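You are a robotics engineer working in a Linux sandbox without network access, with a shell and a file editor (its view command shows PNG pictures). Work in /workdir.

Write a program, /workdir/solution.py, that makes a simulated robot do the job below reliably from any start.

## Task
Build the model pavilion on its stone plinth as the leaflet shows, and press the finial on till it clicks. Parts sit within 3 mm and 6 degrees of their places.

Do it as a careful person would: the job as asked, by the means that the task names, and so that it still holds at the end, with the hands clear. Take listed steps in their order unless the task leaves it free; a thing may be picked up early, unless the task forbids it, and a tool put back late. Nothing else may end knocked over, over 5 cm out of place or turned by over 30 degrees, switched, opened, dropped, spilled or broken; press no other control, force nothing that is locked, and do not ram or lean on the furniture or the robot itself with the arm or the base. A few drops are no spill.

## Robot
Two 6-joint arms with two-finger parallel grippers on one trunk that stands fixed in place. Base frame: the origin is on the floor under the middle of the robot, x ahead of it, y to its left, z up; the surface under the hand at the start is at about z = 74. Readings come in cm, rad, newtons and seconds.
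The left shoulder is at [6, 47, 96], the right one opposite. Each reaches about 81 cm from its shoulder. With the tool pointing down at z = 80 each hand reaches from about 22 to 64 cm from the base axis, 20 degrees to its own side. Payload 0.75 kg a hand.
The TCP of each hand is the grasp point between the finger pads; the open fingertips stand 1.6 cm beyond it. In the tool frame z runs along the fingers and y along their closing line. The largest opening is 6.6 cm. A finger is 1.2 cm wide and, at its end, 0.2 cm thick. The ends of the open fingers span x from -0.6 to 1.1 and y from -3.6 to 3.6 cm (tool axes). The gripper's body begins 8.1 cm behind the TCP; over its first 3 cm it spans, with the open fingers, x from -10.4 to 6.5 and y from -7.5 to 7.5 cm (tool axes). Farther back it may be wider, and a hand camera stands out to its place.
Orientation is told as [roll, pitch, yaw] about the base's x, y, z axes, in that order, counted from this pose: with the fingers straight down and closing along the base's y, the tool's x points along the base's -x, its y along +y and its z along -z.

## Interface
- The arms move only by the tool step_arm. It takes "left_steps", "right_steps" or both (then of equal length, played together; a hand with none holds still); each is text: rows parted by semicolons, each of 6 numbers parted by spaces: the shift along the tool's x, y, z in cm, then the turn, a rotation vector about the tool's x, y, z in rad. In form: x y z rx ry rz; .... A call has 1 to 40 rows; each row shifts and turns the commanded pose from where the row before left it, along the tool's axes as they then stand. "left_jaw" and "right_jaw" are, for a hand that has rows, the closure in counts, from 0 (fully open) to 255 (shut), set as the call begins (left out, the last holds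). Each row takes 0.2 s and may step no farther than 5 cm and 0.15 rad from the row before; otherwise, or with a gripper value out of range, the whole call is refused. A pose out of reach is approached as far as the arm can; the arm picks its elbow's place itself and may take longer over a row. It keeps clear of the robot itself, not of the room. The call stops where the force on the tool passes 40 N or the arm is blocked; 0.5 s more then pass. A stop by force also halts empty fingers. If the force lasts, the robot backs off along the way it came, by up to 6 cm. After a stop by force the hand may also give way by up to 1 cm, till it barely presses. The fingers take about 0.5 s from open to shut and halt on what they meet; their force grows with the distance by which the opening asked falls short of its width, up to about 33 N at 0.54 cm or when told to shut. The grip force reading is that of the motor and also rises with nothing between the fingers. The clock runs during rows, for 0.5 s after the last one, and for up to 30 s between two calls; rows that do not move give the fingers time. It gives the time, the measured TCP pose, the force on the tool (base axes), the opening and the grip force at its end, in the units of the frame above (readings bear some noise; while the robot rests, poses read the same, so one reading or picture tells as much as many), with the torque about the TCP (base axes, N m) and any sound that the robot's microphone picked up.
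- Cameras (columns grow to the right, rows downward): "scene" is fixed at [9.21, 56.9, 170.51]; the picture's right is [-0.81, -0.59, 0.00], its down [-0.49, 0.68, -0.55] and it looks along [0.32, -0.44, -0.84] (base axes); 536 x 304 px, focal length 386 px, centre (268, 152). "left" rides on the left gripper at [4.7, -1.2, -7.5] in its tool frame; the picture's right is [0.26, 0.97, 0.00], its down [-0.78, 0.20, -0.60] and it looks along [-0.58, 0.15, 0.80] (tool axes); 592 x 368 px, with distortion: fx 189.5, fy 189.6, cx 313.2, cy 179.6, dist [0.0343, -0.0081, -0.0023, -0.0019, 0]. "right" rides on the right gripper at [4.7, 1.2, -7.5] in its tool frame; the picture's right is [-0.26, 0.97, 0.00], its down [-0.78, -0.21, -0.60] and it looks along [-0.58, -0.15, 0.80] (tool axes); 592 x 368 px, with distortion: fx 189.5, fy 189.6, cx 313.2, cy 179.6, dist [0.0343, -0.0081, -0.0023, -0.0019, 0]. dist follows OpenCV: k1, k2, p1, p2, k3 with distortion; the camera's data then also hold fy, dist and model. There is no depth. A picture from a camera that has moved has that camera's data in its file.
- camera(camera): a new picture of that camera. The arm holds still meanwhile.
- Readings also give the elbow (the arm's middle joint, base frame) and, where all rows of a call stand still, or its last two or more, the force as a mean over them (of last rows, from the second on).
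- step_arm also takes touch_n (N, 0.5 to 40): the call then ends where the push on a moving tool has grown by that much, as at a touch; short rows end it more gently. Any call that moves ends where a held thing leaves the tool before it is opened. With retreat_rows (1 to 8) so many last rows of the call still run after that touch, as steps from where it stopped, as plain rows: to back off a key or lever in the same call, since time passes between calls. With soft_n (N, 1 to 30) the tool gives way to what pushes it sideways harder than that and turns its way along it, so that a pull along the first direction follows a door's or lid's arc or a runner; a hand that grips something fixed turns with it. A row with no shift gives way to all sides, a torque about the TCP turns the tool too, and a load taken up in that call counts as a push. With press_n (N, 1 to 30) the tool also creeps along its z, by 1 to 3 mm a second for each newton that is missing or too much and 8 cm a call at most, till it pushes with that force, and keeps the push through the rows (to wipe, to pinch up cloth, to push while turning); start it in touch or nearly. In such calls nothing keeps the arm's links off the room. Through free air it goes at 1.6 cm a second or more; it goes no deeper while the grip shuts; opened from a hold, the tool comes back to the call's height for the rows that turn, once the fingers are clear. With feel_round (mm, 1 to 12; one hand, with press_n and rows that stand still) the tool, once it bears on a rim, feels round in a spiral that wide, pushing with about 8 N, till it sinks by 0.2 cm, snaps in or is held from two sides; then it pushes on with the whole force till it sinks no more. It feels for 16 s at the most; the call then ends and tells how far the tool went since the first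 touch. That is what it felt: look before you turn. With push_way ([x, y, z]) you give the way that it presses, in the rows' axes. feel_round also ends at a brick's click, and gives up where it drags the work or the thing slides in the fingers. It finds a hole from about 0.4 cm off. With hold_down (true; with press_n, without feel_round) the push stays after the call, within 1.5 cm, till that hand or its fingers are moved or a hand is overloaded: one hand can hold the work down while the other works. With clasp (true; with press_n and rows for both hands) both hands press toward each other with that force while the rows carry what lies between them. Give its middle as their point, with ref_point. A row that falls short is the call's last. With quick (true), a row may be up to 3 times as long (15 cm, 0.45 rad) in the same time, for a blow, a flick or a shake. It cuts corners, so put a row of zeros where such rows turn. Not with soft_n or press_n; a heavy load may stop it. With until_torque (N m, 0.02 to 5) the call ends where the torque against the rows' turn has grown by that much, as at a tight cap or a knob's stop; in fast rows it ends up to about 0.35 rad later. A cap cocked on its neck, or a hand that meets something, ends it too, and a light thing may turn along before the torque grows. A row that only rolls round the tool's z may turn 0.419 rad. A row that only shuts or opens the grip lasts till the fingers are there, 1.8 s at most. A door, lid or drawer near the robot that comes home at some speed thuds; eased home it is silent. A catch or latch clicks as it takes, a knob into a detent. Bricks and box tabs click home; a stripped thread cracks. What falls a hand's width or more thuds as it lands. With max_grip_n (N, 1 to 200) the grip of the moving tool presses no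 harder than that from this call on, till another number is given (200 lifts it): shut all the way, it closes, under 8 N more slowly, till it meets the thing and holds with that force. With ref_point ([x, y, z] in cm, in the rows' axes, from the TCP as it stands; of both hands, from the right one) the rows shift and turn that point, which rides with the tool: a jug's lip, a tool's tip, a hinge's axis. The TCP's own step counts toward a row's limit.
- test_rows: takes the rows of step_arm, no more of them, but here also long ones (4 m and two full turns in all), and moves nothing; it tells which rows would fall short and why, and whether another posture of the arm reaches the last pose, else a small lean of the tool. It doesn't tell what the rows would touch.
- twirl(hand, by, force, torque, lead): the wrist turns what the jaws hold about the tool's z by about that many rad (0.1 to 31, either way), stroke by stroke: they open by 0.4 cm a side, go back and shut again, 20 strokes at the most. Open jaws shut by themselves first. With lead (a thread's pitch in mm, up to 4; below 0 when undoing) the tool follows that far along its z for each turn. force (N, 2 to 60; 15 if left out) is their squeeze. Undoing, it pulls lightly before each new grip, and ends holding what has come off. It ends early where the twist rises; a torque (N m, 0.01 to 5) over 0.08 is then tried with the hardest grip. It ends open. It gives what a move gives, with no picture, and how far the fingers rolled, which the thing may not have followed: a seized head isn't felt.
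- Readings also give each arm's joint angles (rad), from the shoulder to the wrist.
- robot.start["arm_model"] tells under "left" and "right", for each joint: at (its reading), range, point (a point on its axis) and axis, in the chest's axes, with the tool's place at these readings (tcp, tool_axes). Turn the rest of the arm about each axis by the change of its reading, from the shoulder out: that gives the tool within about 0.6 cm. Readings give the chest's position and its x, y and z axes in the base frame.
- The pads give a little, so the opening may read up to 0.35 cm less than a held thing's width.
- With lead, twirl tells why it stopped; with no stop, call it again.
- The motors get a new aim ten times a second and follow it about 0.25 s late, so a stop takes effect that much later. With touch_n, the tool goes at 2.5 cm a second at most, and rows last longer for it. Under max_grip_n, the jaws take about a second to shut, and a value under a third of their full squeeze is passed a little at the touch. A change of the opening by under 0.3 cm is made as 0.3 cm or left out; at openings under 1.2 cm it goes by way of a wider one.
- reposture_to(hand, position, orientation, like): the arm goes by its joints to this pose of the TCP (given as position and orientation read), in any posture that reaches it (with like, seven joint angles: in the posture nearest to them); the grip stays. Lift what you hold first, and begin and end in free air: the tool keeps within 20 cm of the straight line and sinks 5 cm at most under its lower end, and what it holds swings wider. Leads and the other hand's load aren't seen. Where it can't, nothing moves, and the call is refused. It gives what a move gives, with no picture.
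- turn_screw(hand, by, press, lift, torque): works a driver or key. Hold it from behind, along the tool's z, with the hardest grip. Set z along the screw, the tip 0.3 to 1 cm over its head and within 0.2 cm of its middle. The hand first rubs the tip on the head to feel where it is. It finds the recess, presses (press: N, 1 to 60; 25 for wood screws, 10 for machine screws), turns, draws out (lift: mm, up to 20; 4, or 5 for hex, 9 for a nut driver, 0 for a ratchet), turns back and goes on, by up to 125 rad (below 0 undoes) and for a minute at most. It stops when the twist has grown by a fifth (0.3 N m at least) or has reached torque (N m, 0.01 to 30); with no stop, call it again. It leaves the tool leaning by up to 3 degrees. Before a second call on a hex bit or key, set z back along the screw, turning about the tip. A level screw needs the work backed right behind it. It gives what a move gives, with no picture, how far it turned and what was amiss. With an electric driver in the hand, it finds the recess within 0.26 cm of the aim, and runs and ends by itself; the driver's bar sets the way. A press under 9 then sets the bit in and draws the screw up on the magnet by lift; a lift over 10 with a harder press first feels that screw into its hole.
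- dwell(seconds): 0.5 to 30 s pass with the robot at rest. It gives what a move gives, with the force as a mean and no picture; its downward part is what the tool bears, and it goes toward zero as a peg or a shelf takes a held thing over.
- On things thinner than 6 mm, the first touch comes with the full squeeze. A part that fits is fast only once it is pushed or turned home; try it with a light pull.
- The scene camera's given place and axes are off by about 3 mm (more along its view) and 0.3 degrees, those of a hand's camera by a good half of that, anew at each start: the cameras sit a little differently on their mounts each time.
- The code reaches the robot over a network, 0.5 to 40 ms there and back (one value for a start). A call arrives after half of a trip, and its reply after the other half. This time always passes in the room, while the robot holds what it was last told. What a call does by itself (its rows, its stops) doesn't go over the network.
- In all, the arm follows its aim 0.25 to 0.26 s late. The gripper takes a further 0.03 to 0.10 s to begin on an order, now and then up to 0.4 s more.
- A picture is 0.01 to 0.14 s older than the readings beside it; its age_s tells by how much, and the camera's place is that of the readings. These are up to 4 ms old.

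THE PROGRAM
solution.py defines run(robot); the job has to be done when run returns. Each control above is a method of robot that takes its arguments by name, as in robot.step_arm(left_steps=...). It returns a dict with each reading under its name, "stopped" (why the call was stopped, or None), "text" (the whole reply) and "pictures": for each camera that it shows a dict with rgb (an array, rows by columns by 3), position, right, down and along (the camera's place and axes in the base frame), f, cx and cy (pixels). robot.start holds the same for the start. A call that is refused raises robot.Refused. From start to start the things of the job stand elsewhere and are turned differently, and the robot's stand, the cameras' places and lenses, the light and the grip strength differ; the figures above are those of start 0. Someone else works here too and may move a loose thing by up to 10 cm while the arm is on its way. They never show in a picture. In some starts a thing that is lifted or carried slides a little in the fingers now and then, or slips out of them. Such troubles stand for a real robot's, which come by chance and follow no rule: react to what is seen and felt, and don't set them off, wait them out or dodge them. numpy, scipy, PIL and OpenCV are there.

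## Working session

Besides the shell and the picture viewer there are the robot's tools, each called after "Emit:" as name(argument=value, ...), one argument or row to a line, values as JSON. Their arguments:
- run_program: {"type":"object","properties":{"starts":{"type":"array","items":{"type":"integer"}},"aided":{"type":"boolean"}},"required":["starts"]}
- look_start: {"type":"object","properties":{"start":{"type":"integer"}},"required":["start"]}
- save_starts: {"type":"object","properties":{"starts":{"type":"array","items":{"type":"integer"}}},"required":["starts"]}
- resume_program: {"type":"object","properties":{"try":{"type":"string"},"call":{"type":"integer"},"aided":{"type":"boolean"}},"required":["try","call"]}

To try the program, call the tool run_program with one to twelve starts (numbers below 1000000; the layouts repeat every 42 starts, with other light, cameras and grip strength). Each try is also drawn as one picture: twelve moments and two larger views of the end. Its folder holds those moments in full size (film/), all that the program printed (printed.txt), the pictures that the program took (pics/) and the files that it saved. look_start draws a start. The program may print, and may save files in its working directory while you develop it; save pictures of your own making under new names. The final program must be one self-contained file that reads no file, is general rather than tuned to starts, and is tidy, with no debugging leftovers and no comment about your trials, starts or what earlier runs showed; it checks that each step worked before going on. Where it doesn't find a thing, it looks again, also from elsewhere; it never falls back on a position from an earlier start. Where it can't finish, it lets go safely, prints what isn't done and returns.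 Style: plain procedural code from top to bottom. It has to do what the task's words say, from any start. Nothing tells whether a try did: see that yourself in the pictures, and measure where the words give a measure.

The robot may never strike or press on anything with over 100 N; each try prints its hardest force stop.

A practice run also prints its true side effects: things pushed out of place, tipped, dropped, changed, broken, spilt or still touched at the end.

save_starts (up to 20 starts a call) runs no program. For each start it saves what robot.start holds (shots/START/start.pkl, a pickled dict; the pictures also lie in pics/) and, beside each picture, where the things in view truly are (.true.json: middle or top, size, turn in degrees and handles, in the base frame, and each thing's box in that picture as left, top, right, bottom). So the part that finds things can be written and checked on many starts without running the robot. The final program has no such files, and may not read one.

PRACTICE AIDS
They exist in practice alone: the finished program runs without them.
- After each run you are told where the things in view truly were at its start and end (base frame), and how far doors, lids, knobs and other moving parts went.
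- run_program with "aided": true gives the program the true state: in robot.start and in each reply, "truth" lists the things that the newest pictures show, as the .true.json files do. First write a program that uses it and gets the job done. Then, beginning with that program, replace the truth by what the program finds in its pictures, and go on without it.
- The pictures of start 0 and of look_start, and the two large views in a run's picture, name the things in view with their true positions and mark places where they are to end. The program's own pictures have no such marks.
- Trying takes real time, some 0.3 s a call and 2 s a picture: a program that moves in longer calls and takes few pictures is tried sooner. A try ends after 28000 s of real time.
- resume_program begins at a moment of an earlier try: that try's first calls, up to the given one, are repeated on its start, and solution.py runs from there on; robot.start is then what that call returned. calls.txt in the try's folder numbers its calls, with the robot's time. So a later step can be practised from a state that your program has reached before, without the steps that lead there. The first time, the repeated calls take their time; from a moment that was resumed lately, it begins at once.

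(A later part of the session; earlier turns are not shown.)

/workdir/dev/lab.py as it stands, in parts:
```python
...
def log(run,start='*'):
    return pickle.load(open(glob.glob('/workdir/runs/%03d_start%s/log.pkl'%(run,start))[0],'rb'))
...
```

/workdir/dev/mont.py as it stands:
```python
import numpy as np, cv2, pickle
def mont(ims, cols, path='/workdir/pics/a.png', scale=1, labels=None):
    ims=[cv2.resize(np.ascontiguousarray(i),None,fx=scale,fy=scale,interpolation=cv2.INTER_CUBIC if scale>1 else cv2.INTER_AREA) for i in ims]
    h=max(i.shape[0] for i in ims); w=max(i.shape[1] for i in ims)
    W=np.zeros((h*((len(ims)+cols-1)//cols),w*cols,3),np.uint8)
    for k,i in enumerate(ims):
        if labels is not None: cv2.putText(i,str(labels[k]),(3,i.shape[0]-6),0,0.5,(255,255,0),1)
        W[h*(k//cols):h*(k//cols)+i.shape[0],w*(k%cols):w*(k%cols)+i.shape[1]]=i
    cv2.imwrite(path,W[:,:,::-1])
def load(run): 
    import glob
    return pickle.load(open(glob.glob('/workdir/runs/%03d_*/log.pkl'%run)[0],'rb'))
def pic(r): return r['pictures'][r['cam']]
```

View /workdir/runs/026_start0/film.png

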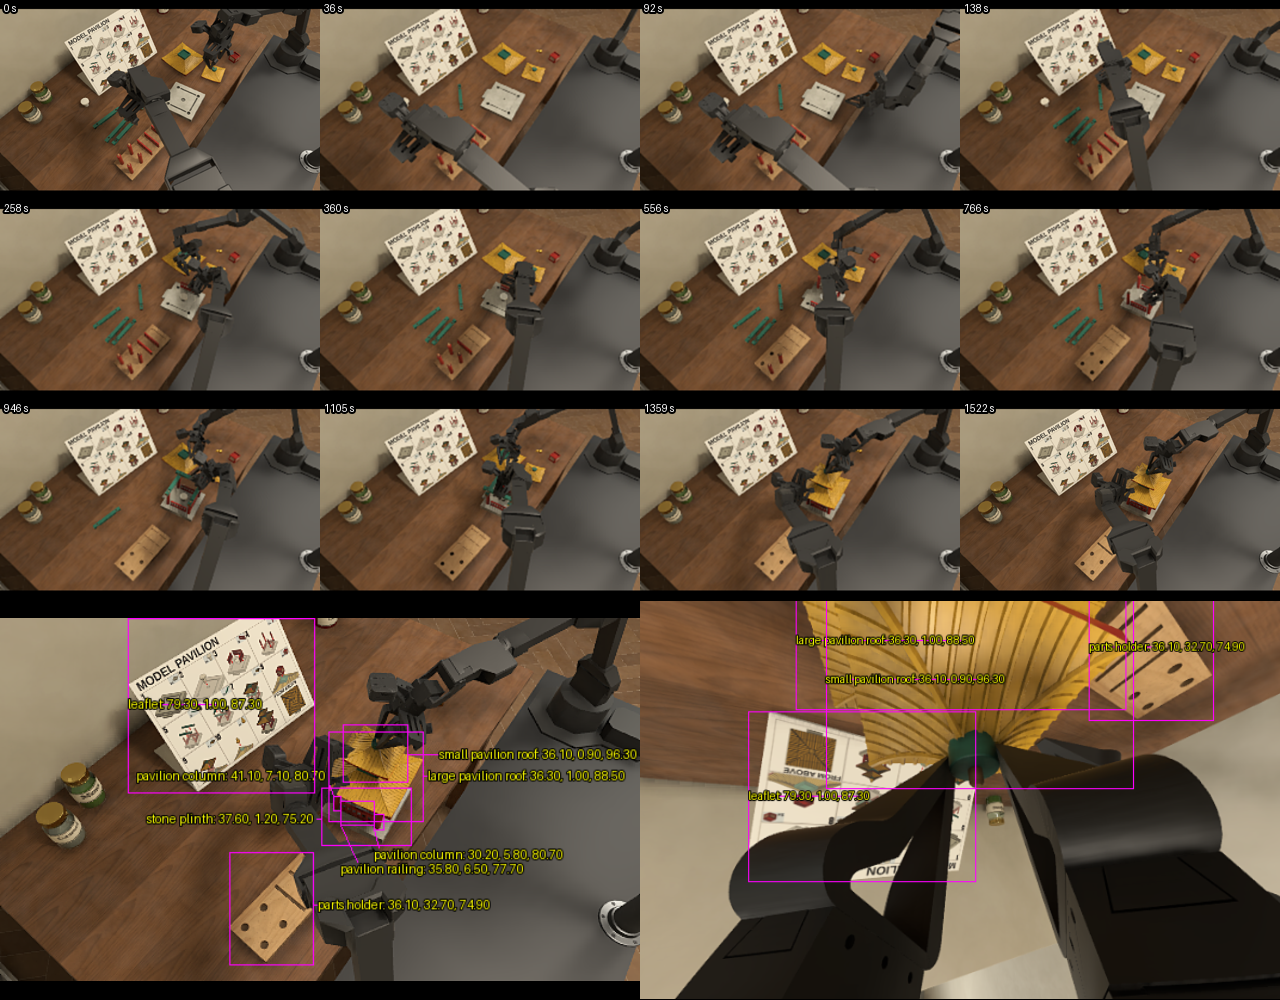

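```bash
cd /workdir && python3 - <<'E'
exec(open('dev/lab.py').read())
L=log(26,0)
seen={}
for e in L:
    if 'reply' in e and e['reply'].get('truth') and e['n']>940:
        for t in e['reply']['truth']:
            if any(k in t.get('name','') for k in ('roof','lantern','finial')):
                key=t['name']; v={k:t[k] for k in t if k not in('box','name','camera','picture')}
                if seen.get(key)!=str(v): print(e['n'],key,v)
                seen[key]=str(v)
E
python3 dev/show.py 26:0 small_roof 1070 1074 1096 1097 1137 1138 1218 1219
```

```text
941 large pavilion roof {'centre': [51.7, -22.8, 76.6], 'size': [17.6, 17.6, 5.2], 'yaw': 172.0, 'tilt': 0, 'foot_top_z': [74.0, 79.2]}
941 pavilion lantern {'centre': [29.1, -39.7, 75.9], 'size': [4.2, 4.2, 3.8], 'yaw': -104.0, 'tilt': 0, 'foot_top_z': [74.0, 77.8]}
941 small pavilion roof {'centre': [33.3, -23.7, 76.7], 'size': [10.4, 10.4, 5.4], 'yaw': 103.0, 'tilt': 0, 'foot_top_z': [74.0, 79.4]}
946 large pavilion roof {'centre': [54.2, -30.8, 76.6], 'size': [17.6, 17.6, 5.2], 'yaw': 171.0, 'tilt': 0, 'foot_top_z': [74.0, 79.2]}
966 large pavilion roof {'centre': [54.3, -30.8, 76.6], 'size': [17.6, 17.6, 5.2], 'yaw': 171.0, 'tilt': 0, 'foot_top_z': [74.0, 79.2]}
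967 large pavilion roof {'centre': [54.1, -30.9, 76.6], 'size': [17.6, 17.6, 5.2], 'yaw': 171.0, 'tilt': 1, 'foot_top_z': [74.0, 79.3]}
968 large pavilion roof {'centre': [54.0, -30.8, 79.2], 'size': [17.6, 17.6, 5.2], 'yaw': 171.0, 'tilt': 1, 'foot_top_z': [76.5, 81.9]}
970 large pavilion roof {'centre': [36.4, 0.9, 90.8], 'size': [17.6, 17.6, 5.2], 'yaw': -172.0, 'tilt': 1, 'foot_top_z': [87.9, 93.7]}
971 large pavilion roof {'centre': [36.4, 0.8, 88.9], 'size': [17.6, 17.6, 5.2], 'yaw': -173.0, 'tilt': 1, 'foot_top_z': [86.1, 91.8]}
972 large pavilion roof {'centre': [36.3, 1.2, 89.3], 'size': [17.6, 17.6, 5.2], 'yaw': -172.0, 'tilt': 1, 'foot_top_z': [86.5, 92.1]}
973 large pavilion roof {'centre': [36.2, 1.3, 90.1], 'size': [17.6, 17.6, 5.2], 'yaw': -173.0, 'tilt': 1, 'foot_top_z': [87.4, 92.8]}
978 large pavilion roof {'centre': [36.7, 1.2, 90.4], 'size': [17.6, 17.6, 5.2], 'yaw': -173.0, 'tilt': 0, 'foot_top_z': [87.8, 93.0]}
981 large pavilion roof {'centre': [36.9, 1.2, 90.1], 'size': [17.6, 17.6, 5.2], 'yaw': -173.0, 'tilt': 1, 'foot_top_z': [87.4, 92.8]}
982 large pavilion roof {'centre': [36.9, 1.2, 90.0], 'size': [17.6, 17.6, 5.2], 'yaw': -173.0, 'tilt': 0, 'foot_top_z': [87.4, 92.7]}
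983 large pavilion roof {'centre': [36.8, 1.1, 89.7], 'size': [17.6, 17.6, 5.2], 'yaw': -173.0, 'tilt': 0, 'foot_top_z': [87.0, 92.3]}
984 large pavilion roof {'centre': [36.9, 1.3, 89.7], 'size': [17.6, 17.6, 5.2], 'yaw': -173.0, 'tilt': 1, 'foot_top_z': [87.0, 92.4]}
985 large pavilion roof {'centre': [36.8, 1.2, 89.4], 'size': [17.6, 17.6, 5.2], 'yaw': -173.0, 'tilt': 0, 'foot_top_z': [86.8, 92.1]}
987 large pavilion roof {'centre': [36.9, 1.2, 89.3], 'size': [17.6, 17.6, 5.2], 'yaw': -173.0, 'tilt': 0, 'foot_top_z': [86.6, 91.9]}
988 large pavilion roof {'centre': [36.7, 1.1, 89.2], 'size': [17.6, 17.6, 5.2], 'yaw': -173.0, 'tilt': 0, 'foot_top_z': [86.5, 91.8]}
989 large pavilion roof {'centre': [36.7, 1.1, 89.4], 'size': [17.6, 17.6, 5.2], 'yaw': -173.0, 'tilt': 0, 'foot_top_z': [86.7, 92.0]}
990 large pavilion roof {'centre': [36.8, 1.2, 89.4], 'size': [17.6, 17.6, 5.2], 'yaw': -173.0, 'tilt': 0, 'foot_top_z': [86.7, 92.0]}
991 large pavilion roof {'centre': [36.7, 1.2, 89.4], 'size': [17.6, 17.6, 5.2], 'yaw': -173.0, 'tilt': 0, 'foot_top_z': [86.8, 92.1]}
992 large pavilion roof {'centre': [36.7, 1.2, 89.3], 'size': [17.6, 17.6, 5.2], 'yaw': -172.0, 'tilt': 0, 'foot_top_z': [86.6, 91.9]}
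993 large pavilion roof {'centre': [36.8, 1.2, 89.0], 'size': [17.6, 17.6, 5.2], 'yaw': -173.0, 'tilt': 0, 'foot_top_z': [86.4, 91.7]}
994 large pavilion roof {'centre': [36.9, 1.3, 89.0], 'size': [17.6, 17.6, 5.2], 'yaw': -173.0, 'tilt': 0, 'foot_top_z': [86.3, 91.6]}
995 large pavilion roof {'centre': [36.9, 1.3, 88.7], 'size': [17.6, 17.6, 5.2], 'yaw': -173.0, 'tilt': 0, 'foot_top_z': [86.1, 91.4]}
996 large pavilion roof {'centre': [36.9, 1.3, 88.5], 'size': [17.6, 17.6, 5.2], 'yaw': -173.0, 'tilt': 0, 'foot_top_z': [85.9, 91.2]}
997 large pavilion roof {'centre': [37.0, 1.4, 88.5], 'size': [17.6, 17.6, 5.2], 'yaw': -173.0, 'tilt': 0, 'foot_top_z': [85.9, 91.1]}
998 large pavilion roof {'centre': [36.9, 1.5, 88.5], 'size': [17.6, 17.6, 5.2], 'yaw': -173.0, 'tilt': 0, 'foot_top_z': [85.9, 91.1]}
999 large pavilion roof {'centre': [37.0, 1.5, 88.5], 'size': [17.6, 17.6, 5.2], 'yaw': -173.0, 'tilt': 0, 'foot_top_z': [85.9, 91.1]}
1000 large pavilion roof {'centre': [37.1, 1.6, 88.6], 'size': [17.6, 17.6, 5.2], 'yaw': -174.0, 'tilt': 0, 'foot_top_z': [85.9, 91.2]}
1001 large pavilion roof {'centre': [37.1, 1.6, 88.6], 'size': [17.6, 17.6, 5.2], 'yaw': -173.0, 'tilt': 0, 'foot_top_z': [85.9, 91.2]}
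1002 large pavilion roof {'centre': [37.1, 1.5, 88.6], 'size': [17.6, 17.6, 5.2], 'yaw': -173.0, 'tilt': 0, 'foot_top_z': [85.9, 91.2]}
1003 large pavilion roof {'centre': [36.6, 1.2, 88.5], 'size': [17.6, 17.6, 5.2], 'yaw': -173.0, 'tilt': 0, 'foot_top_z': [85.9, 91.1]}
1012 roof finial {'centre': [38.8, -39.5, 75.1], 'size': [2.3, 2.3, 3.5], 'yaw': 31.0, 'tilt': 90, 'foot_top_z': [74.0, 76.3]}
1016 pavilion lantern {'centre': [29.2, -39.8, 75.9], 'size': [4.2, 4.2, 3.8], 'yaw': -104.0, 'tilt': 0, 'foot_top_z': [74.0, 77.8]}
1017 pavilion lantern {'centre': [29.0, -39.8, 76.4], 'size': [4.2, 4.2, 3.8], 'yaw': -104.0, 'tilt': 0, 'foot_top_z': [74.5, 78.3]}
1018 pavilion lantern {'centre': [29.5, -39.5, 78.9], 'size': [4.2, 4.2, 3.8], 'yaw': -104.0, 'tilt': 1, 'foot_top_z': [77.0, 80.9]}
1020 pavilion lantern {'centre': [36.6, 0.9, 95.5], 'size': [4.2, 4.2, 3.8], 'yaw': 97.0, 'tilt': 1, 'foot_top_z': [93.6, 97.5]}
1021 pavilion lantern {'centre': [36.4, 1.0, 94.0], 'size': [4.2, 4.2, 3.8], 'yaw': 97.0, 'tilt': 1, 'foot_top_z': [92.0, 95.9]}
1026 pavilion lantern {'centre': [36.3, 1.1, 93.4], 'size': [4.2, 4.2, 3.8], 'yaw': 97.0, 'tilt': 1, 'foot_top_z': [91.4, 95.3]}
1027 pavilion lantern {'centre': [36.6, 1.2, 93.7], 'size': [4.2, 4.2, 3.8], 'yaw': 97.0, 'tilt': 1, 'foot_top_z': [91.8, 95.6]}
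1028 pavilion lantern {'centre': [36.5, 1.2, 93.7], 'size': [4.2, 4.2, 3.8], 'yaw': 97.0, 'tilt': 1, 'foot_top_z': [91.8, 95.6]}
1029 pavilion lantern {'centre': [36.5, 1.2, 93.5], 'size': [4.2, 4.2, 3.8], 'yaw': 97.0, 'tilt': 1, 'foot_top_z': [91.6, 95.5]}
1030 pavilion lantern {'centre': [36.6, 1.3, 93.5], 'size': [4.2, 4.2, 3.8], 'yaw': 97.0, 'tilt': 1, 'foot_top_z': [91.6, 95.4]}
1031 pavilion lantern {'centre': [36.6, 1.2, 93.3], 'size': [4.2, 4.2, 3.8], 'yaw': 97.0, 'tilt': 1, 'foot_top_z': [91.4, 95.2]}
1032 pavilion lantern {'centre': [36.6, 1.2, 93.1], 'size': [4.2, 4.2, 3.8], 'yaw': 97.0, 'tilt': 1, 'foot_top_z': [91.2, 95.0]}
1033 pavilion lantern {'centre': [36.5, 1.1, 93.1], 'size': [4.2, 4.2, 3.8], 'yaw': 97.0, 'tilt': 1, 'foot_top_z': [91.1, 95.0]}
1034 pavilion lantern {'centre': [36.5, 1.1, 93.1], 'size': [4.2, 4.2, 3.8], 'yaw': 97.0, 'tilt': 1, 'foot_top_z': [91.2, 95.1]}
1035 pavilion lantern {'centre': [36.6, 1.2, 93.1], 'size': [4.2, 4.2, 3.8], 'yaw': 97.0, 'tilt': 1, 'foot_top_z': [91.2, 95.1]}
1036 pavilion lantern {'centre': [36.6, 1.2, 93.1], 'size': [4.2, 4.2, 3.8], 'yaw': 97.0, 'tilt': 1, 'foot_top_z': [91.2, 95.0]}
1038 pavilion lantern {'centre': [36.6, 1.2, 93.0], 'size': [4.2, 4.2, 3.8], 'yaw': 97.0, 'tilt': 1, 'foot_top_z': [91.1, 94.9]}
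1039 pavilion lantern {'centre': [36.6, 1.2, 92.9], 'size': [4.2, 4.2, 3.8], 'yaw': 97.0, 'tilt': 1, 'foot_top_z': [90.9, 94.8]}
1040 pavilion lantern {'centre': [36.7, 1.3, 92.9], 'size': [4.2, 4.2, 3.8], 'yaw': 97.0, 'tilt': 1, 'foot_top_z': [91.0, 94.8]}
1041 pavilion lantern {'centre': [36.6, 1.2, 93.1], 'size': [4.2, 4.2, 3.8], 'yaw': 97.0, 'tilt': 1, 'foot_top_z': [91.2, 95.1]}
1042 pavilion lantern {'centre': [36.6, 1.2, 93.0], 'size': [4.2, 4.2, 3.8], 'yaw': 97.0, 'tilt': 1, 'foot_top_z': [91.1, 95.0]}
1043 pavilion lantern {'centre': [36.6, 1.2, 92.9], 'size': [4.2, 4.2, 3.8], 'yaw': 97.0, 'tilt': 1, 'foot_top_z': [91.0, 94.9]}
1044 pavilion lantern {'centre': [36.6, 1.2, 92.9], 'size': [4.2, 4.2, 3.8], 'yaw': 97.0, 'tilt': 1, 'foot_top_z': [90.9, 94.8]}
1045 pavilion lantern {'centre': [36.6, 1.1, 92.6], 'size': [4.2, 4.2, 3.8], 'yaw': 97.0, 'tilt': 1, 'foot_top_z': [90.7, 94.6]}
1046 large pavilion roof {'centre': [36.6, 1.1, 88.5], 'size': [17.6, 17.6, 5.2], 'yaw': -173.0, 'tilt': 0, 'foot_top_z': [85.8, 91.1]}
1046 pavilion lantern {'centre': [36.6, 1.1, 92.3], 'size': [4.2, 4.2, 3.8], 'yaw': 97.0, 'tilt': 1, 'foot_top_z': [90.4, 94.3]}
1047 large pavilion roof {'centre': [36.6, 1.2, 88.5], 'size': [17.6, 17.6, 5.2], 'yaw': -173.0, 'tilt': 0, 'foot_top_z': [85.9, 91.1]}
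1047 pavilion lantern {'centre': [36.6, 1.2, 92.2], 'size': [4.2, 4.2, 3.8], 'yaw': 96.0, 'tilt': 1, 'foot_top_z': [90.3, 94.1]}
1048 large pavilion roof {'centre': [36.6, 1.3, 88.5], 'size': [17.6, 17.6, 5.2], 'yaw': -173.0, 'tilt': 0, 'foot_top_z': [85.9, 91.1]}
1048 pavilion lantern {'centre': [36.6, 1.2, 92.2], 'size': [4.2, 4.2, 3.8], 'yaw': 96.0, 'tilt': 0, 'foot_top_z': [90.3, 94.1]}
1051 large pavilion roof {'centre': [36.6, 1.2, 88.5], 'size': [17.6, 17.6, 5.2], 'yaw': -173.0, 'tilt': 0, 'foot_top_z': [85.8, 91.1]}
1065 small pavilion roof {'centre': [33.4, -23.6, 76.7], 'size': [10.4, 10.4, 5.4], 'yaw': 103.0, 'tilt': 0, 'foot_top_z': [74.0, 79.5]}
1066 small pavilion roof {'centre': [33.3, -23.7, 77.2], 'size': [10.4, 10.4, 5.4], 'yaw': 102.0, 'tilt': 0, 'foot_top_z': [74.4, 79.9]}
1067 small pavilion roof {'centre': [33.4, -23.6, 79.8], 'size': [10.4, 10.4, 5.4], 'yaw': 103.0, 'tilt': 0, 'foot_top_z': [77.0, 82.5]}
1068 small pavilion roof {'centre': [33.5, -23.5, 79.8], 'size': [10.4, 10.4, 5.4], 'yaw': 103.0, 'tilt': 0, 'foot_top_z': [77.1, 82.6]}
1069 small pavilion roof {'centre': [36.7, 1.2, 99.3], 'size': [10.4, 10.4, 5.4], 'yaw': -174.0, 'tilt': 0, 'foot_top_z': [96.5, 102.0]}
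1070 small pavilion roof {'centre': [36.7, 1.1, 97.5], 'size': [10.4, 10.4, 5.4], 'yaw': -174.0, 'tilt': 0, 'foot_top_z': [94.8, 100.3]}
1075 pavilion lantern {'centre': [36.6, 1.2, 92.2], 'size': [4.2, 4.2, 3.8], 'yaw': 97.0, 'tilt': 0, 'foot_top_z': [90.3, 94.1]}
1075 small pavilion roof {'centre': [36.6, 1.2, 96.6], 'size': [10.4, 10.4, 5.4], 'yaw': -173.0, 'tilt': 1, 'foot_top_z': [93.8, 99.4]}
1076 small pavilion roof {'centre': [36.7, 1.2, 96.5], 'size': [10.4, 10.4, 5.4], 'yaw': -173.0, 'tilt': 0, 'foot_top_z': [93.7, 99.3]}
1077 small pavilion roof {'centre': [36.6, 1.2, 96.4], 'size': [10.4, 10.4, 5.4], 'yaw': -173.0, 'tilt': 0, 'foot_top_z': [93.7, 99.2]}
1078 small pavilion roof {'centre': [36.6, 1.3, 96.3], 'size': [10.4, 10.4, 5.4], 'yaw': -173.0, 'tilt': 1, 'foot_top_z': [93.5, 99.0]}
1079 pavilion lantern {'centre': [36.6, 1.3, 92.2], 'size': [4.2, 4.2, 3.8], 'yaw': 97.0, 'tilt': 1, 'foot_top_z': [90.2, 94.1]}
1079 small pavilion roof {'centre': [36.6, 1.4, 96.3], 'size': [10.4, 10.4, 5.4], 'yaw': -173.0, 'tilt': 1, 'foot_top_z': [93.5, 99.1]}
1080 large pavilion roof {'centre': [36.6, 1.2, 88.5], 'size': [17.6, 17.6, 5.2], 'yaw': -173.0, 'tilt': 0, 'foot_top_z': [85.9, 91.1]}
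1080 pavilion lantern {'centre': [36.6, 1.3, 92.2], 'size': [4.2, 4.2, 3.8], 'yaw': 97.0, 'tilt': 0, 'foot_top_z': [90.3, 94.1]}
1080 small pavilion roof {'centre': [36.6, 1.4, 96.1], 'size': [10.4, 10.4, 5.4], 'yaw': -173.0, 'tilt': 0, 'foot_top_z': [93.3, 98.9]}
1081 large pavilion roof {'centre': [36.6, 1.3, 88.5], 'size': [17.6, 17.6, 5.2], 'yaw': -173.0, 'tilt': 0, 'foot_top_z': [85.9, 91.1]}
1081 pavilion lantern {'centre': [36.6, 1.4, 92.2], 'size': [4.2, 4.2, 3.8], 'yaw': 97.0, 'tilt': 0, 'foot_top_z': [90.3, 94.1]}
1081 small pavilion roof {'centre': [36.7, 1.4, 96.1], 'size': [10.4, 10.4, 5.4], 'yaw': -173.0, 'tilt': 0, 'foot_top_z': [93.4, 98.9]}
1082 large pavilion roof {'centre': [36.6, 1.2, 88.5], 'size': [17.6, 17.6, 5.2], 'yaw': -173.0, 'tilt': 0, 'foot_top_z': [85.8, 91.1]}
1082 pavilion lantern {'centre': [36.6, 1.3, 92.2], 'size': [4.2, 4.2, 3.8], 'yaw': 97.0, 'tilt': 0, 'foot_top_z': [90.3, 94.1]}
1082 small pavilion roof {'centre': [36.6, 1.3, 96.1], 'size': [10.4, 10.4, 5.4], 'yaw': -173.0, 'tilt': 1, 'foot_top_z': [93.3, 98.9]}
1083 small pavilion roof {'centre': [36.6, 1.4, 96.2], 'size': [10.4, 10.4, 5.4], 'yaw': -173.0, 'tilt': 1, 'foot_top_z': [93.4, 98.9]}
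1084 large pavilion roof {'centre': [36.6, 1.3, 88.5], 'size': [17.6, 17.6, 5.2], 'yaw': -173.0, 'tilt': 0, 'foot_top_z': [85.9, 91.1]}
1084 small pavilion roof {'centre': [36.6, 1.4, 96.1], 'size': [10.4, 10.4, 5.4], 'yaw': -173.0, 'tilt': 1, 'foot_top_z': [93.3, 98.9]}
1085 pavilion lantern {'centre': [36.6, 1.4, 92.2], 'size': [4.2, 4.2, 3.8], 'yaw': 97.0, 'tilt': 0, 'foot_top_z': [90.3, 94.1]}
1085 small pavilion roof {'centre': [36.7, 1.5, 96.1], 'size': [10.4, 10.4, 5.4], 'yaw': -173.0, 'tilt': 1, 'foot_top_z': [93.3, 98.9]}
1086 large pavilion roof {'centre': [36.7, 1.4, 88.5], 'size': [17.6, 17.6, 5.2], 'yaw': -173.0, 'tilt': 0, 'foot_top_z': [85.9, 91.1]}
1086 pavilion lantern {'centre': [36.7, 1.4, 92.2], 'size': [4.2, 4.2, 3.8], 'yaw': 97.0, 'tilt': 0, 'foot_top_z': [90.3, 94.1]}
1086 small pavilion roof {'centre': [36.7, 1.5, 96.1], 'size': [10.4, 10.4, 5.4], 'yaw': -173.0, 'tilt': 0, 'foot_top_z': [93.3, 98.9]}
1087 large pavilion roof {'centre': [36.6, 1.2, 88.5], 'size': [17.6, 17.6, 5.2], 'yaw': -173.0, 'tilt': 0, 'foot_top_z': [85.8, 91.1]}
1087 pavilion lantern {'centre': [36.6, 1.3, 92.2], 'size': [4.2, 4.2, 3.8], 'yaw': 97.0, 'tilt': 0, 'foot_top_z': [90.2, 94.1]}
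1087 small pavilion roof {'centre': [36.7, 1.4, 96.1], 'size': [10.4, 10.4, 5.4], 'yaw': -173.0, 'tilt': 1, 'foot_top_z': [93.3, 98.9]}
1088 large pavilion roof {'centre': [36.6, 1.3, 88.5], 'size': [17.6, 17.6, 5.2], 'yaw': -173.0, 'tilt': 0, 'foot_top_z': [85.9, 91.1]}
1088 small pavilion roof {'centre': [36.7, 1.4, 96.1], 'size': [10.4, 10.4, 5.4], 'yaw': -173.0, 'tilt': 0, 'foot_top_z': [93.3, 98.9]}
1089 pavilion lantern {'centre': [36.7, 1.4, 92.2], 'size': [4.2, 4.2, 3.8], 'yaw': 97.0, 'tilt': 0, 'foot_top_z': [90.2, 94.1]}
1090 large pavilion roof {'centre': [36.6, 1.2, 88.5], 'size': [17.6, 17.6, 5.2], 'yaw': -173.0, 'tilt': 0, 'foot_top_z': [85.8, 91.1]}
1090 pavilion lantern {'centre': [36.6, 1.3, 92.2], 'size': [4.2, 4.2, 3.8], 'yaw': 97.0, 'tilt': 0, 'foot_top_z': [90.3, 94.1]}
1090 small pavilion roof {'centre': [36.6, 1.3, 96.2], 'size': [10.4, 10.4, 5.4], 'yaw': -173.0, 'tilt': 1, 'foot_top_z': [93.4, 99.0]}
1091 large pavilion roof {'centre': [36.6, 1.3, 88.5], 'size': [17.6, 17.6, 5.2], 'yaw': -173.0, 'tilt': 0, 'foot_top_z': [85.9, 91.1]}
1091 pavilion lantern {'centre': [36.7, 1.3, 92.2], 'size': [4.2, 4.2, 3.8], 'yaw': 97.0, 'tilt': 0, 'foot_top_z': [90.2, 94.1]}
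1091 small pavilion roof {'centre': [36.6, 1.4, 96.1], 'size': [10.4, 10.4, 5.4], 'yaw': -173.0, 'tilt': 0, 'foot_top_z': [93.3, 98.9]}
1093 large pavilion roof {'centre': [36.7, 1.3, 88.5], 'size': [17.6, 17.6, 5.2], 'yaw': -173.0, 'tilt': 0, 'foot_top_z': [85.9, 91.1]}
1093 small pavilion roof {'centre': [36.7, 1.4, 96.1], 'size': [10.4, 10.4, 5.4], 'yaw': -173.0, 'tilt': 0, 'foot_top_z': [93.3, 98.9]}
1095 pavilion lantern {'centre': [36.7, 1.4, 92.2], 'size': [4.2, 4.2, 3.8], 'yaw': 97.0, 'tilt': 0, 'foot_top_z': [90.3, 94.1]}
1098 large pavilion roof {'centre': [36.6, 1.2, 88.5], 'size': [17.6, 17.6, 5.2], 'yaw': -173.0, 'tilt': 0, 'foot_top_z': [85.8, 91.1]}
1098 pavilion lantern {'centre': [36.6, 1.3, 92.2], 'size': [4.2, 4.2, 3.8], 'yaw': 97.0, 'tilt': 0, 'foot_top_z': [90.3, 94.1]}
< truncated lines 114-470 >
...ll pavilion roof {'centre': [36.6, 1.4, 96.1], 'size': [10.4, 10.4, 5.4], 'yaw': -172.0, 'tilt': 2, 'foot_top_z': [93.2, 99.0]}
1274 large pavilion roof {'centre': [36.6, 1.3, 88.5], 'size': [17.6, 17.6, 5.2], 'yaw': -173.0, 'tilt': 0, 'foot_top_z': [85.8, 91.1]}
1274 pavilion lantern {'centre': [36.6, 1.3, 92.2], 'size': [4.2, 4.2, 3.8], 'yaw': 98.0, 'tilt': 1, 'foot_top_z': [90.2, 94.1]}
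1274 small pavilion roof {'centre': [36.6, 1.4, 96.1], 'size': [10.4, 10.4, 5.4], 'yaw': -172.0, 'tilt': 1, 'foot_top_z': [93.2, 99.0]}
1275 large pavilion roof {'centre': [36.6, 1.2, 88.5], 'size': [17.6, 17.6, 5.2], 'yaw': -173.0, 'tilt': 0, 'foot_top_z': [85.8, 91.1]}
1275 pavilion lantern {'centre': [36.6, 1.2, 92.2], 'size': [4.2, 4.2, 3.8], 'yaw': 98.0, 'tilt': 0, 'foot_top_z': [90.2, 94.1]}
1276 pavilion lantern {'centre': [36.6, 1.2, 92.2], 'size': [4.2, 4.2, 3.8], 'yaw': 98.0, 'tilt': 1, 'foot_top_z': [90.2, 94.1]}
1276 small pavilion roof {'centre': [36.6, 1.3, 96.1], 'size': [10.4, 10.4, 5.4], 'yaw': -172.0, 'tilt': 1, 'foot_top_z': [93.2, 99.0]}
1277 pavilion lantern {'centre': [36.6, 1.2, 92.2], 'size': [4.2, 4.2, 3.8], 'yaw': 98.0, 'tilt': 0, 'foot_top_z': [90.2, 94.1]}
1278 pavilion lantern {'centre': [36.6, 1.2, 92.2], 'size': [4.2, 4.2, 3.8], 'yaw': 98.0, 'tilt': 1, 'foot_top_z': [90.2, 94.1]}
1278 small pavilion roof {'centre': [36.6, 1.4, 96.1], 'size': [10.4, 10.4, 5.4], 'yaw': -172.0, 'tilt': 1, 'foot_top_z': [93.2, 99.0]}
1279 pavilion lantern {'centre': [36.6, 1.3, 92.2], 'size': [4.2, 4.2, 3.8], 'yaw': 98.0, 'tilt': 1, 'foot_top_z': [90.2, 94.1]}
1280 large pavilion roof {'centre': [36.6, 1.3, 88.5], 'size': [17.6, 17.6, 5.2], 'yaw': -173.0, 'tilt': 0, 'foot_top_z': [85.8, 91.1]}
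1280 small pavilion roof {'centre': [36.6, 1.4, 96.1], 'size': [10.4, 10.4, 5.4], 'yaw': -172.0, 'tilt': 1, 'foot_top_z': [93.2, 98.9]}
1281 large pavilion roof {'centre': [36.6, 1.2, 88.5], 'size': [17.6, 17.6, 5.2], 'yaw': -173.0, 'tilt': 0, 'foot_top_z': [85.8, 91.1]}
1281 small pavilion roof {'centre': [36.6, 1.4, 96.1], 'size': [10.4, 10.4, 5.4], 'yaw': -172.0, 'tilt': 1, 'foot_top_z': [93.3, 98.9]}
1284 large pavilion roof {'centre': [36.6, 1.2, 88.5], 'size': [17.6, 17.6, 5.2], 'yaw': -173.0, 'tilt': 0, 'foot_top_z': [85.9, 91.1]}
1284 pavilion lantern {'centre': [36.6, 1.2, 92.2], 'size': [4.2, 4.2, 3.8], 'yaw': 98.0, 'tilt': 1, 'foot_top_z': [90.3, 94.1]}
1284 small pavilion roof {'centre': [36.5, 1.2, 96.4], 'size': [10.4, 10.4, 5.4], 'yaw': -172.0, 'tilt': 2, 'foot_top_z': [93.5, 99.3]}
1285 large pavilion roof {'centre': [36.6, 1.2, 88.5], 'size': [17.6, 17.6, 5.2], 'yaw': -173.0, 'tilt': 0, 'foot_top_z': [85.8, 91.1]}
1285 pavilion lantern {'centre': [36.7, 1.2, 92.2], 'size': [4.2, 4.2, 3.8], 'yaw': 97.0, 'tilt': 2, 'foot_top_z': [90.2, 94.2]}
1285 small pavilion roof {'centre': [36.7, 1.1, 96.5], 'size': [10.4, 10.4, 5.4], 'yaw': -172.0, 'tilt': 2, 'foot_top_z': [93.5, 99.5]}
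1286 large pavilion roof {'centre': [36.6, 1.2, 88.5], 'size': [17.6, 17.6, 5.2], 'yaw': -173.0, 'tilt': 0, 'foot_top_z': [85.9, 91.1]}
1286 pavilion lantern {'centre': [36.5, 1.1, 92.3], 'size': [4.2, 4.2, 3.8], 'yaw': 97.0, 'tilt': 3, 'foot_top_z': [90.2, 94.4]}
1286 small pavilion roof {'centre': [36.4, 1.0, 96.5], 'size': [10.4, 10.4, 5.4], 'yaw': -172.0, 'tilt': 3, 'foot_top_z': [93.5, 99.5]}
1287 large pavilion roof {'centre': [36.4, 1.1, 88.5], 'size': [17.6, 17.6, 5.2], 'yaw': -173.0, 'tilt': 0, 'foot_top_z': [85.9, 91.1]}
1287 pavilion lantern {'centre': [36.3, 1.0, 92.3], 'size': [4.2, 4.2, 3.8], 'yaw': 97.0, 'tilt': 2, 'foot_top_z': [90.3, 94.3]}
1287 small pavilion roof {'centre': [36.3, 1.0, 96.4], 'size': [10.4, 10.4, 5.4], 'yaw': -172.0, 'tilt': 3, 'foot_top_z': [93.4, 99.4]}
1288 large pavilion roof {'centre': [36.3, 1.1, 88.5], 'size': [17.6, 17.6, 5.2], 'yaw': -173.0, 'tilt': 0, 'foot_top_z': [85.9, 91.1]}
1288 pavilion lantern {'centre': [36.3, 1.0, 92.3], 'size': [4.2, 4.2, 3.8], 'yaw': 97.0, 'tilt': 2, 'foot_top_z': [90.3, 94.2]}
1288 small pavilion roof {'centre': [36.2, 1.0, 96.4], 'size': [10.4, 10.4, 5.4], 'yaw': -172.0, 'tilt': 3, 'foot_top_z': [93.4, 99.3]}
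1290 pavilion lantern {'centre': [36.3, 1.0, 92.2], 'size': [4.2, 4.2, 3.8], 'yaw': 97.0, 'tilt': 1, 'foot_top_z': [90.3, 94.2]}
1290 small pavilion roof {'centre': [36.2, 1.1, 96.3], 'size': [10.4, 10.4, 5.4], 'yaw': -172.0, 'tilt': 3, 'foot_top_z': [93.3, 99.3]}
1291 pavilion lantern {'centre': [36.3, 1.0, 92.2], 'size': [4.2, 4.2, 3.8], 'yaw': 97.0, 'tilt': 0, 'foot_top_z': [90.3, 94.1]}
1291 small pavilion roof {'centre': [36.2, 1.1, 96.2], 'size': [10.4, 10.4, 5.4], 'yaw': -172.0, 'tilt': 3, 'foot_top_z': [93.2, 99.2]}
1293 large pavilion roof {'centre': [36.3, 1.0, 88.5], 'size': [17.6, 17.6, 5.2], 'yaw': -173.0, 'tilt': 0, 'foot_top_z': [85.9, 91.1]}
1293 pavilion lantern {'centre': [36.2, 1.0, 92.2], 'size': [4.2, 4.2, 3.8], 'yaw': 97.0, 'tilt': 0, 'foot_top_z': [90.3, 94.1]}
1293 small pavilion roof {'centre': [36.2, 1.0, 96.2], 'size': [10.4, 10.4, 5.4], 'yaw': -172.0, 'tilt': 3, 'foot_top_z': [93.2, 99.2]}
1294 large pavilion roof {'centre': [36.3, 1.1, 88.5], 'size': [17.6, 17.6, 5.2], 'yaw': -173.0, 'tilt': 0, 'foot_top_z': [85.9, 91.1]}
1294 pavilion lantern {'centre': [36.3, 1.1, 92.2], 'size': [4.2, 4.2, 3.8], 'yaw': 98.0, 'tilt': 0, 'foot_top_z': [90.3, 94.1]}
1294 small pavilion roof {'centre': [36.2, 1.1, 96.2], 'size': [10.4, 10.4, 5.4], 'yaw': -172.0, 'tilt': 3, 'foot_top_z': [93.2, 99.2]}
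1295 large pavilion roof {'centre': [36.3, 1.0, 88.5], 'size': [17.6, 17.6, 5.2], 'yaw': -173.0, 'tilt': 0, 'foot_top_z': [85.9, 91.1]}
1295 pavilion lantern {'centre': [36.2, 1.0, 92.2], 'size': [4.2, 4.2, 3.8], 'yaw': 97.0, 'tilt': 0, 'foot_top_z': [90.3, 94.1]}
1295 small pavilion roof {'centre': [36.2, 1.0, 96.2], 'size': [10.4, 10.4, 5.4], 'yaw': -172.0, 'tilt': 3, 'foot_top_z': [93.2, 99.2]}
1298 large pavilion roof {'centre': [36.3, 1.1, 88.5], 'size': [17.6, 17.6, 5.2], 'yaw': -173.0, 'tilt': 0, 'foot_top_z': [85.9, 91.1]}
1298 pavilion lantern {'centre': [36.3, 1.0, 92.2], 'size': [4.2, 4.2, 3.8], 'yaw': 97.0, 'tilt': 0, 'foot_top_z': [90.3, 94.1]}
1298 small pavilion roof {'centre': [36.2, 1.1, 96.2], 'size': [10.4, 10.4, 5.4], 'yaw': -172.0, 'tilt': 3, 'foot_top_z': [93.2, 99.2]}
1299 pavilion lantern {'centre': [36.3, 1.0, 92.2], 'size': [4.2, 4.2, 3.8], 'yaw': 98.0, 'tilt': 0, 'foot_top_z': [90.3, 94.1]}
1299 small pavilion roof {'centre': [36.2, 1.1, 96.2], 'size': [10.4, 10.4, 5.4], 'yaw': -172.0, 'tilt': 2, 'foot_top_z': [93.2, 99.2]}
1300 large pavilion roof {'centre': [36.3, 1.0, 88.5], 'size': [17.6, 17.6, 5.2], 'yaw': -173.0, 'tilt': 0, 'foot_top_z': [85.9, 91.1]}
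1300 pavilion lantern {'centre': [36.2, 1.0, 92.2], 'size': [4.2, 4.2, 3.8], 'yaw': 97.0, 'tilt': 0, 'foot_top_z': [90.3, 94.1]}
1300 small pavilion roof {'centre': [36.2, 1.0, 96.2], 'size': [10.4, 10.4, 5.4], 'yaw': -172.0, 'tilt': 2, 'foot_top_z': [93.2, 99.2]}
1301 large pavilion roof {'centre': [36.4, 1.1, 88.5], 'size': [17.6, 17.6, 5.2], 'yaw': -173.0, 'tilt': 0, 'foot_top_z': [85.9, 91.1]}
1301 pavilion lantern {'centre': [36.3, 1.1, 92.2], 'size': [4.2, 4.2, 3.8], 'yaw': 97.0, 'tilt': 1, 'foot_top_z': [90.3, 94.1]}
1301 small pavilion roof {'centre': [36.2, 1.1, 96.2], 'size': [10.4, 10.4, 5.4], 'yaw': -172.0, 'tilt': 2, 'foot_top_z': [93.2, 99.1]}
1302 large pavilion roof {'centre': [36.2, 1.0, 88.5], 'size': [17.6, 17.6, 5.2], 'yaw': -173.0, 'tilt': 0, 'foot_top_z': [85.9, 91.1]}
1302 pavilion lantern {'centre': [36.2, 0.9, 92.2], 'size': [4.2, 4.2, 3.8], 'yaw': 98.0, 'tilt': 0, 'foot_top_z': [90.3, 94.1]}
1302 small pavilion roof {'centre': [36.1, 1.0, 96.2], 'size': [10.4, 10.4, 5.4], 'yaw': -172.0, 'tilt': 2, 'foot_top_z': [93.2, 99.2]}
1303 large pavilion roof {'centre': [36.2, 1.1, 88.5], 'size': [17.6, 17.6, 5.2], 'yaw': -173.0, 'tilt': 0, 'foot_top_z': [85.9, 91.1]}
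1303 pavilion lantern {'centre': [36.2, 1.0, 92.2], 'size': [4.2, 4.2, 3.8], 'yaw': 98.0, 'tilt': 0, 'foot_top_z': [90.3, 94.1]}
1303 small pavilion roof {'centre': [36.1, 1.1, 96.2], 'size': [10.4, 10.4, 5.4], 'yaw': -172.0, 'tilt': 2, 'foot_top_z': [93.2, 99.2]}
1304 large pavilion roof {'centre': [36.3, 1.1, 88.5], 'size': [17.6, 17.6, 5.2], 'yaw': -172.0, 'tilt': 0, 'foot_top_z': [85.9, 91.1]}
1304 pavilion lantern {'centre': [36.3, 1.1, 92.2], 'size': [4.2, 4.2, 3.8], 'yaw': 98.0, 'tilt': 1, 'foot_top_z': [90.3, 94.1]}
1304 small pavilion roof {'centre': [36.2, 1.1, 96.2], 'size': [10.4, 10.4, 5.4], 'yaw': -172.0, 'tilt': 2, 'foot_top_z': [93.2, 99.2]}
1305 large pavilion roof {'centre': [36.3, 1.0, 88.5], 'size': [17.6, 17.6, 5.2], 'yaw': -173.0, 'tilt': 0, 'foot_top_z': [85.9, 91.1]}
1305 pavilion lantern {'centre': [36.2, 0.9, 92.2], 'size': [4.2, 4.2, 3.8], 'yaw': 98.0, 'tilt': 1, 'foot_top_z': [90.3, 94.1]}
1305 small pavilion roof {'centre': [36.2, 1.0, 96.2], 'size': [10.4, 10.4, 5.4], 'yaw': -172.0, 'tilt': 2, 'foot_top_z': [93.2, 99.2]}
1306 large pavilion roof {'centre': [36.3, 1.1, 88.5], 'size': [17.6, 17.6, 5.2], 'yaw': -172.0, 'tilt': 0, 'foot_top_z': [85.9, 91.1]}
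1306 pavilion lantern {'centre': [36.2, 1.0, 92.2], 'size': [4.2, 4.2, 3.8], 'yaw': 98.0, 'tilt': 1, 'foot_top_z': [90.3, 94.1]}
1306 small pavilion roof {'centre': [36.2, 1.1, 96.2], 'size': [10.4, 10.4, 5.4], 'yaw': -172.0, 'tilt': 2, 'foot_top_z': [93.2, 99.2]}
1307 large pavilion roof {'centre': [36.4, 1.1, 88.5], 'size': [17.6, 17.6, 5.2], 'yaw': -173.0, 'tilt': 0, 'foot_top_z': [85.9, 91.1]}
1307 pavilion lantern {'centre': [36.3, 1.0, 92.2], 'size': [4.2, 4.2, 3.8], 'yaw': 97.0, 'tilt': 1, 'foot_top_z': [90.3, 94.1]}
1307 small pavilion roof {'centre': [36.2, 1.1, 96.2], 'size': [10.4, 10.4, 5.4], 'yaw': -172.0, 'tilt': 2, 'foot_top_z': [93.2, 99.1]}
1308 large pavilion roof {'centre': [36.3, 1.0, 88.5], 'size': [17.6, 17.6, 5.2], 'yaw': -173.0, 'tilt': 0, 'foot_top_z': [85.9, 91.1]}
1308 pavilion lantern {'centre': [36.3, 0.9, 92.2], 'size': [4.2, 4.2, 3.8], 'yaw': 97.0, 'tilt': 1, 'foot_top_z': [90.3, 94.1]}
1308 small pavilion roof {'centre': [36.2, 0.9, 96.2], 'size': [10.4, 10.4, 5.4], 'yaw': -172.0, 'tilt': 2, 'foot_top_z': [93.2, 99.2]}
1309 large pavilion roof {'centre': [36.4, 1.1, 88.5], 'size': [17.6, 17.6, 5.2], 'yaw': -173.0, 'tilt': 0, 'foot_top_z': [85.9, 91.1]}
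1309 pavilion lantern {'centre': [36.3, 1.0, 92.2], 'size': [4.2, 4.2, 3.8], 'yaw': 97.0, 'tilt': 1, 'foot_top_z': [90.3, 94.1]}
1309 small pavilion roof {'centre': [36.2, 1.1, 96.2], 'size': [10.4, 10.4, 5.4], 'yaw': -172.0, 'tilt': 2, 'foot_top_z': [93.2, 99.1]}
1310 pavilion lantern {'centre': [36.3, 1.1, 92.2], 'size': [4.2, 4.2, 3.8], 'yaw': 97.0, 'tilt': 1, 'foot_top_z': [90.2, 94.1]}
1311 large pavilion roof {'centre': [36.3, 1.1, 88.5], 'size': [17.6, 17.6, 5.2], 'yaw': -173.0, 'tilt': 0, 'foot_top_z': [85.9, 91.1]}
1311 pavilion lantern {'centre': [36.3, 1.0, 92.2], 'size': [4.2, 4.2, 3.8], 'yaw': 97.0, 'tilt': 1, 'foot_top_z': [90.2, 94.1]}
1311 small pavilion roof {'centre': [36.2, 1.0, 96.2], 'size': [10.4, 10.4, 5.4], 'yaw': -172.0, 'tilt': 2, 'foot_top_z': [93.2, 99.1]}
1312 large pavilion roof {'centre': [36.4, 1.1, 88.5], 'size': [17.6, 17.6, 5.2], 'yaw': -173.0, 'tilt': 0, 'foot_top_z': [85.9, 91.1]}
1312 pavilion lantern {'centre': [36.3, 1.0, 92.2], 'size': [4.2, 4.2, 3.8], 'yaw': 97.0, 'tilt': 1, 'foot_top_z': [90.2, 94.2]}
1312 small pavilion roof {'centre': [36.2, 1.1, 96.2], 'size': [10.4, 10.4, 5.4], 'yaw': -172.0, 'tilt': 2, 'foot_top_z': [93.2, 99.1]}
1313 pavilion lantern {'centre': [36.3, 1.1, 92.2], 'size': [4.2, 4.2, 3.8], 'yaw': 98.0, 'tilt': 1, 'foot_top_z': [90.2, 94.2]}
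1314 large pavilion roof {'centre': [36.4, 1.0, 88.5], 'size': [17.6, 17.6, 5.2], 'yaw': -173.0, 'tilt': 0, 'foot_top_z': [85.9, 91.1]}
1314 pavilion lantern {'centre': [36.3, 1.0, 92.2], 'size': [4.2, 4.2, 3.8], 'yaw': 97.0, 'tilt': 1, 'foot_top_z': [90.2, 94.2]}
1314 small pavilion roof {'centre': [36.2, 1.0, 96.2], 'size': [10.4, 10.4, 5.4], 'yaw': -172.0, 'tilt': 2, 'foot_top_z': [93.2, 99.1]}
1315 large pavilion roof {'centre': [36.4, 1.1, 88.5], 'size': [17.6, 17.6, 5.2], 'yaw': -173.0, 'tilt': 0, 'foot_top_z': [85.9, 91.1]}
1317 pavilion lantern {'centre': [36.3, 1.0, 92.2], 'size': [4.2, 4.2, 3.8], 'yaw': 97.0, 'tilt': 2, 'foot_top_z': [90.2, 94.2]}
1318 large pavilion roof {'centre': [36.4, 1.2, 88.5], 'size': [17.6, 17.6, 5.2], 'yaw': -173.0, 'tilt': 0, 'foot_top_z': [85.9, 91.1]}
1318 pavilion lantern {'centre': [36.4, 1.1, 92.2], 'size': [4.2, 4.2, 3.8], 'yaw': 97.0, 'tilt': 2, 'foot_top_z': [90.2, 94.2]}
1318 small pavilion roof {'centre': [36.2, 1.1, 96.1], 'size': [10.4, 10.4, 5.4], 'yaw': -172.0, 'tilt': 2, 'foot_top_z': [93.2, 99.1]}
1319 large pavilion roof {'centre': [36.3, 1.0, 88.5], 'size': [17.6, 17.6, 5.2], 'yaw': -173.0, 'tilt': 0, 'foot_top_z': [85.9, 91.1]}
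1319 pavilion lantern {'centre': [36.3, 1.0, 92.2], 'size': [4.2, 4.2, 3.8], 'yaw': 97.0, 'tilt': 1, 'foot_top_z': [90.2, 94.2]}
1319 small pavilion roof {'centre': [36.1, 1.0, 96.2], 'size': [10.4, 10.4, 5.4], 'yaw': -172.0, 'tilt': 2, 'foot_top_z': [93.2, 99.1]}
1320 large pavilion roof {'centre': [36.4, 1.1, 88.5], 'size': [17.6, 17.6, 5.2], 'yaw': -173.0, 'tilt': 0, 'foot_top_z': [85.9, 91.1]}
1320 pavilion lantern {'centre': [36.3, 1.0, 92.2], 'size': [4.2, 4.2, 3.8], 'yaw': 97.0, 'tilt': 2, 'foot_top_z': [90.2, 94.2]}
1320 small pavilion roof {'centre': [36.2, 1.0, 96.1], 'size': [10.4, 10.4, 5.4], 'yaw': -172.0, 'tilt': 2, 'foot_top_z': [93.2, 99.1]}
1321 pavilion lantern {'centre': [36.4, 1.1, 92.2], 'size': [4.2, 4.2, 3.8], 'yaw': 97.0, 'tilt': 2, 'foot_top_z': [90.2, 94.2]}
1322 large pavilion roof {'centre': [36.4, 1.0, 88.5], 'size': [17.6, 17.6, 5.2], 'yaw': -173.0, 'tilt': 0, 'foot_top_z': [85.9, 91.1]}
1322 pavilion lantern {'centre': [36.3, 1.0, 92.2], 'size': [4.2, 4.2, 3.8], 'yaw': 97.0, 'tilt': 2, 'foot_top_z': [90.2, 94.2]}
1323 pavilion lantern {'centre': [36.3, 0.9, 92.2], 'size': [4.2, 4.2, 3.8], 'yaw': 97.0, 'tilt': 2, 'foot_top_z': [90.2, 94.2]}
1323 small pavilion roof {'centre': [36.1, 0.9, 96.1], 'size': [10.4, 10.4, 5.4], 'yaw': -172.0, 'tilt': 2, 'foot_top_z': [93.2, 99.1]}
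1326 large pavilion roof {'centre': [36.2, 0.7, 88.5], 'size': [17.6, 17.6, 5.2], 'yaw': -173.0, 'tilt': 0, 'foot_top_z': [85.9, 91.1]}
1326 pavilion lantern {'centre': [36.1, 0.7, 92.3], 'size': [4.2, 4.2, 3.8], 'yaw': 97.0, 'tilt': 2, 'foot_top_z': [90.3, 94.2]}
1326 small pavilion roof {'centre': [36.0, 0.7, 96.2], 'size': [10.4, 10.4, 5.4], 'yaw': -172.0, 'tilt': 2, 'foot_top_z': [93.3, 99.2]}
1327 large pavilion roof {'centre': [36.3, 1.0, 88.5], 'size': [17.6, 17.6, 5.2], 'yaw': -173.0, 'tilt': 0, 'foot_top_z': [85.9, 91.1]}
1327 pavilion lantern {'centre': [36.2, 0.9, 92.3], 'size': [4.2, 4.2, 3.8], 'yaw': 97.0, 'tilt': 3, 'foot_top_z': [90.3, 94.3]}
1327 small pavilion roof {'centre': [36.1, 0.9, 96.3], 'size': [10.4, 10.4, 5.4], 'yaw': -172.0, 'tilt': 2, 'foot_top_z': [93.3, 99.2]}
```

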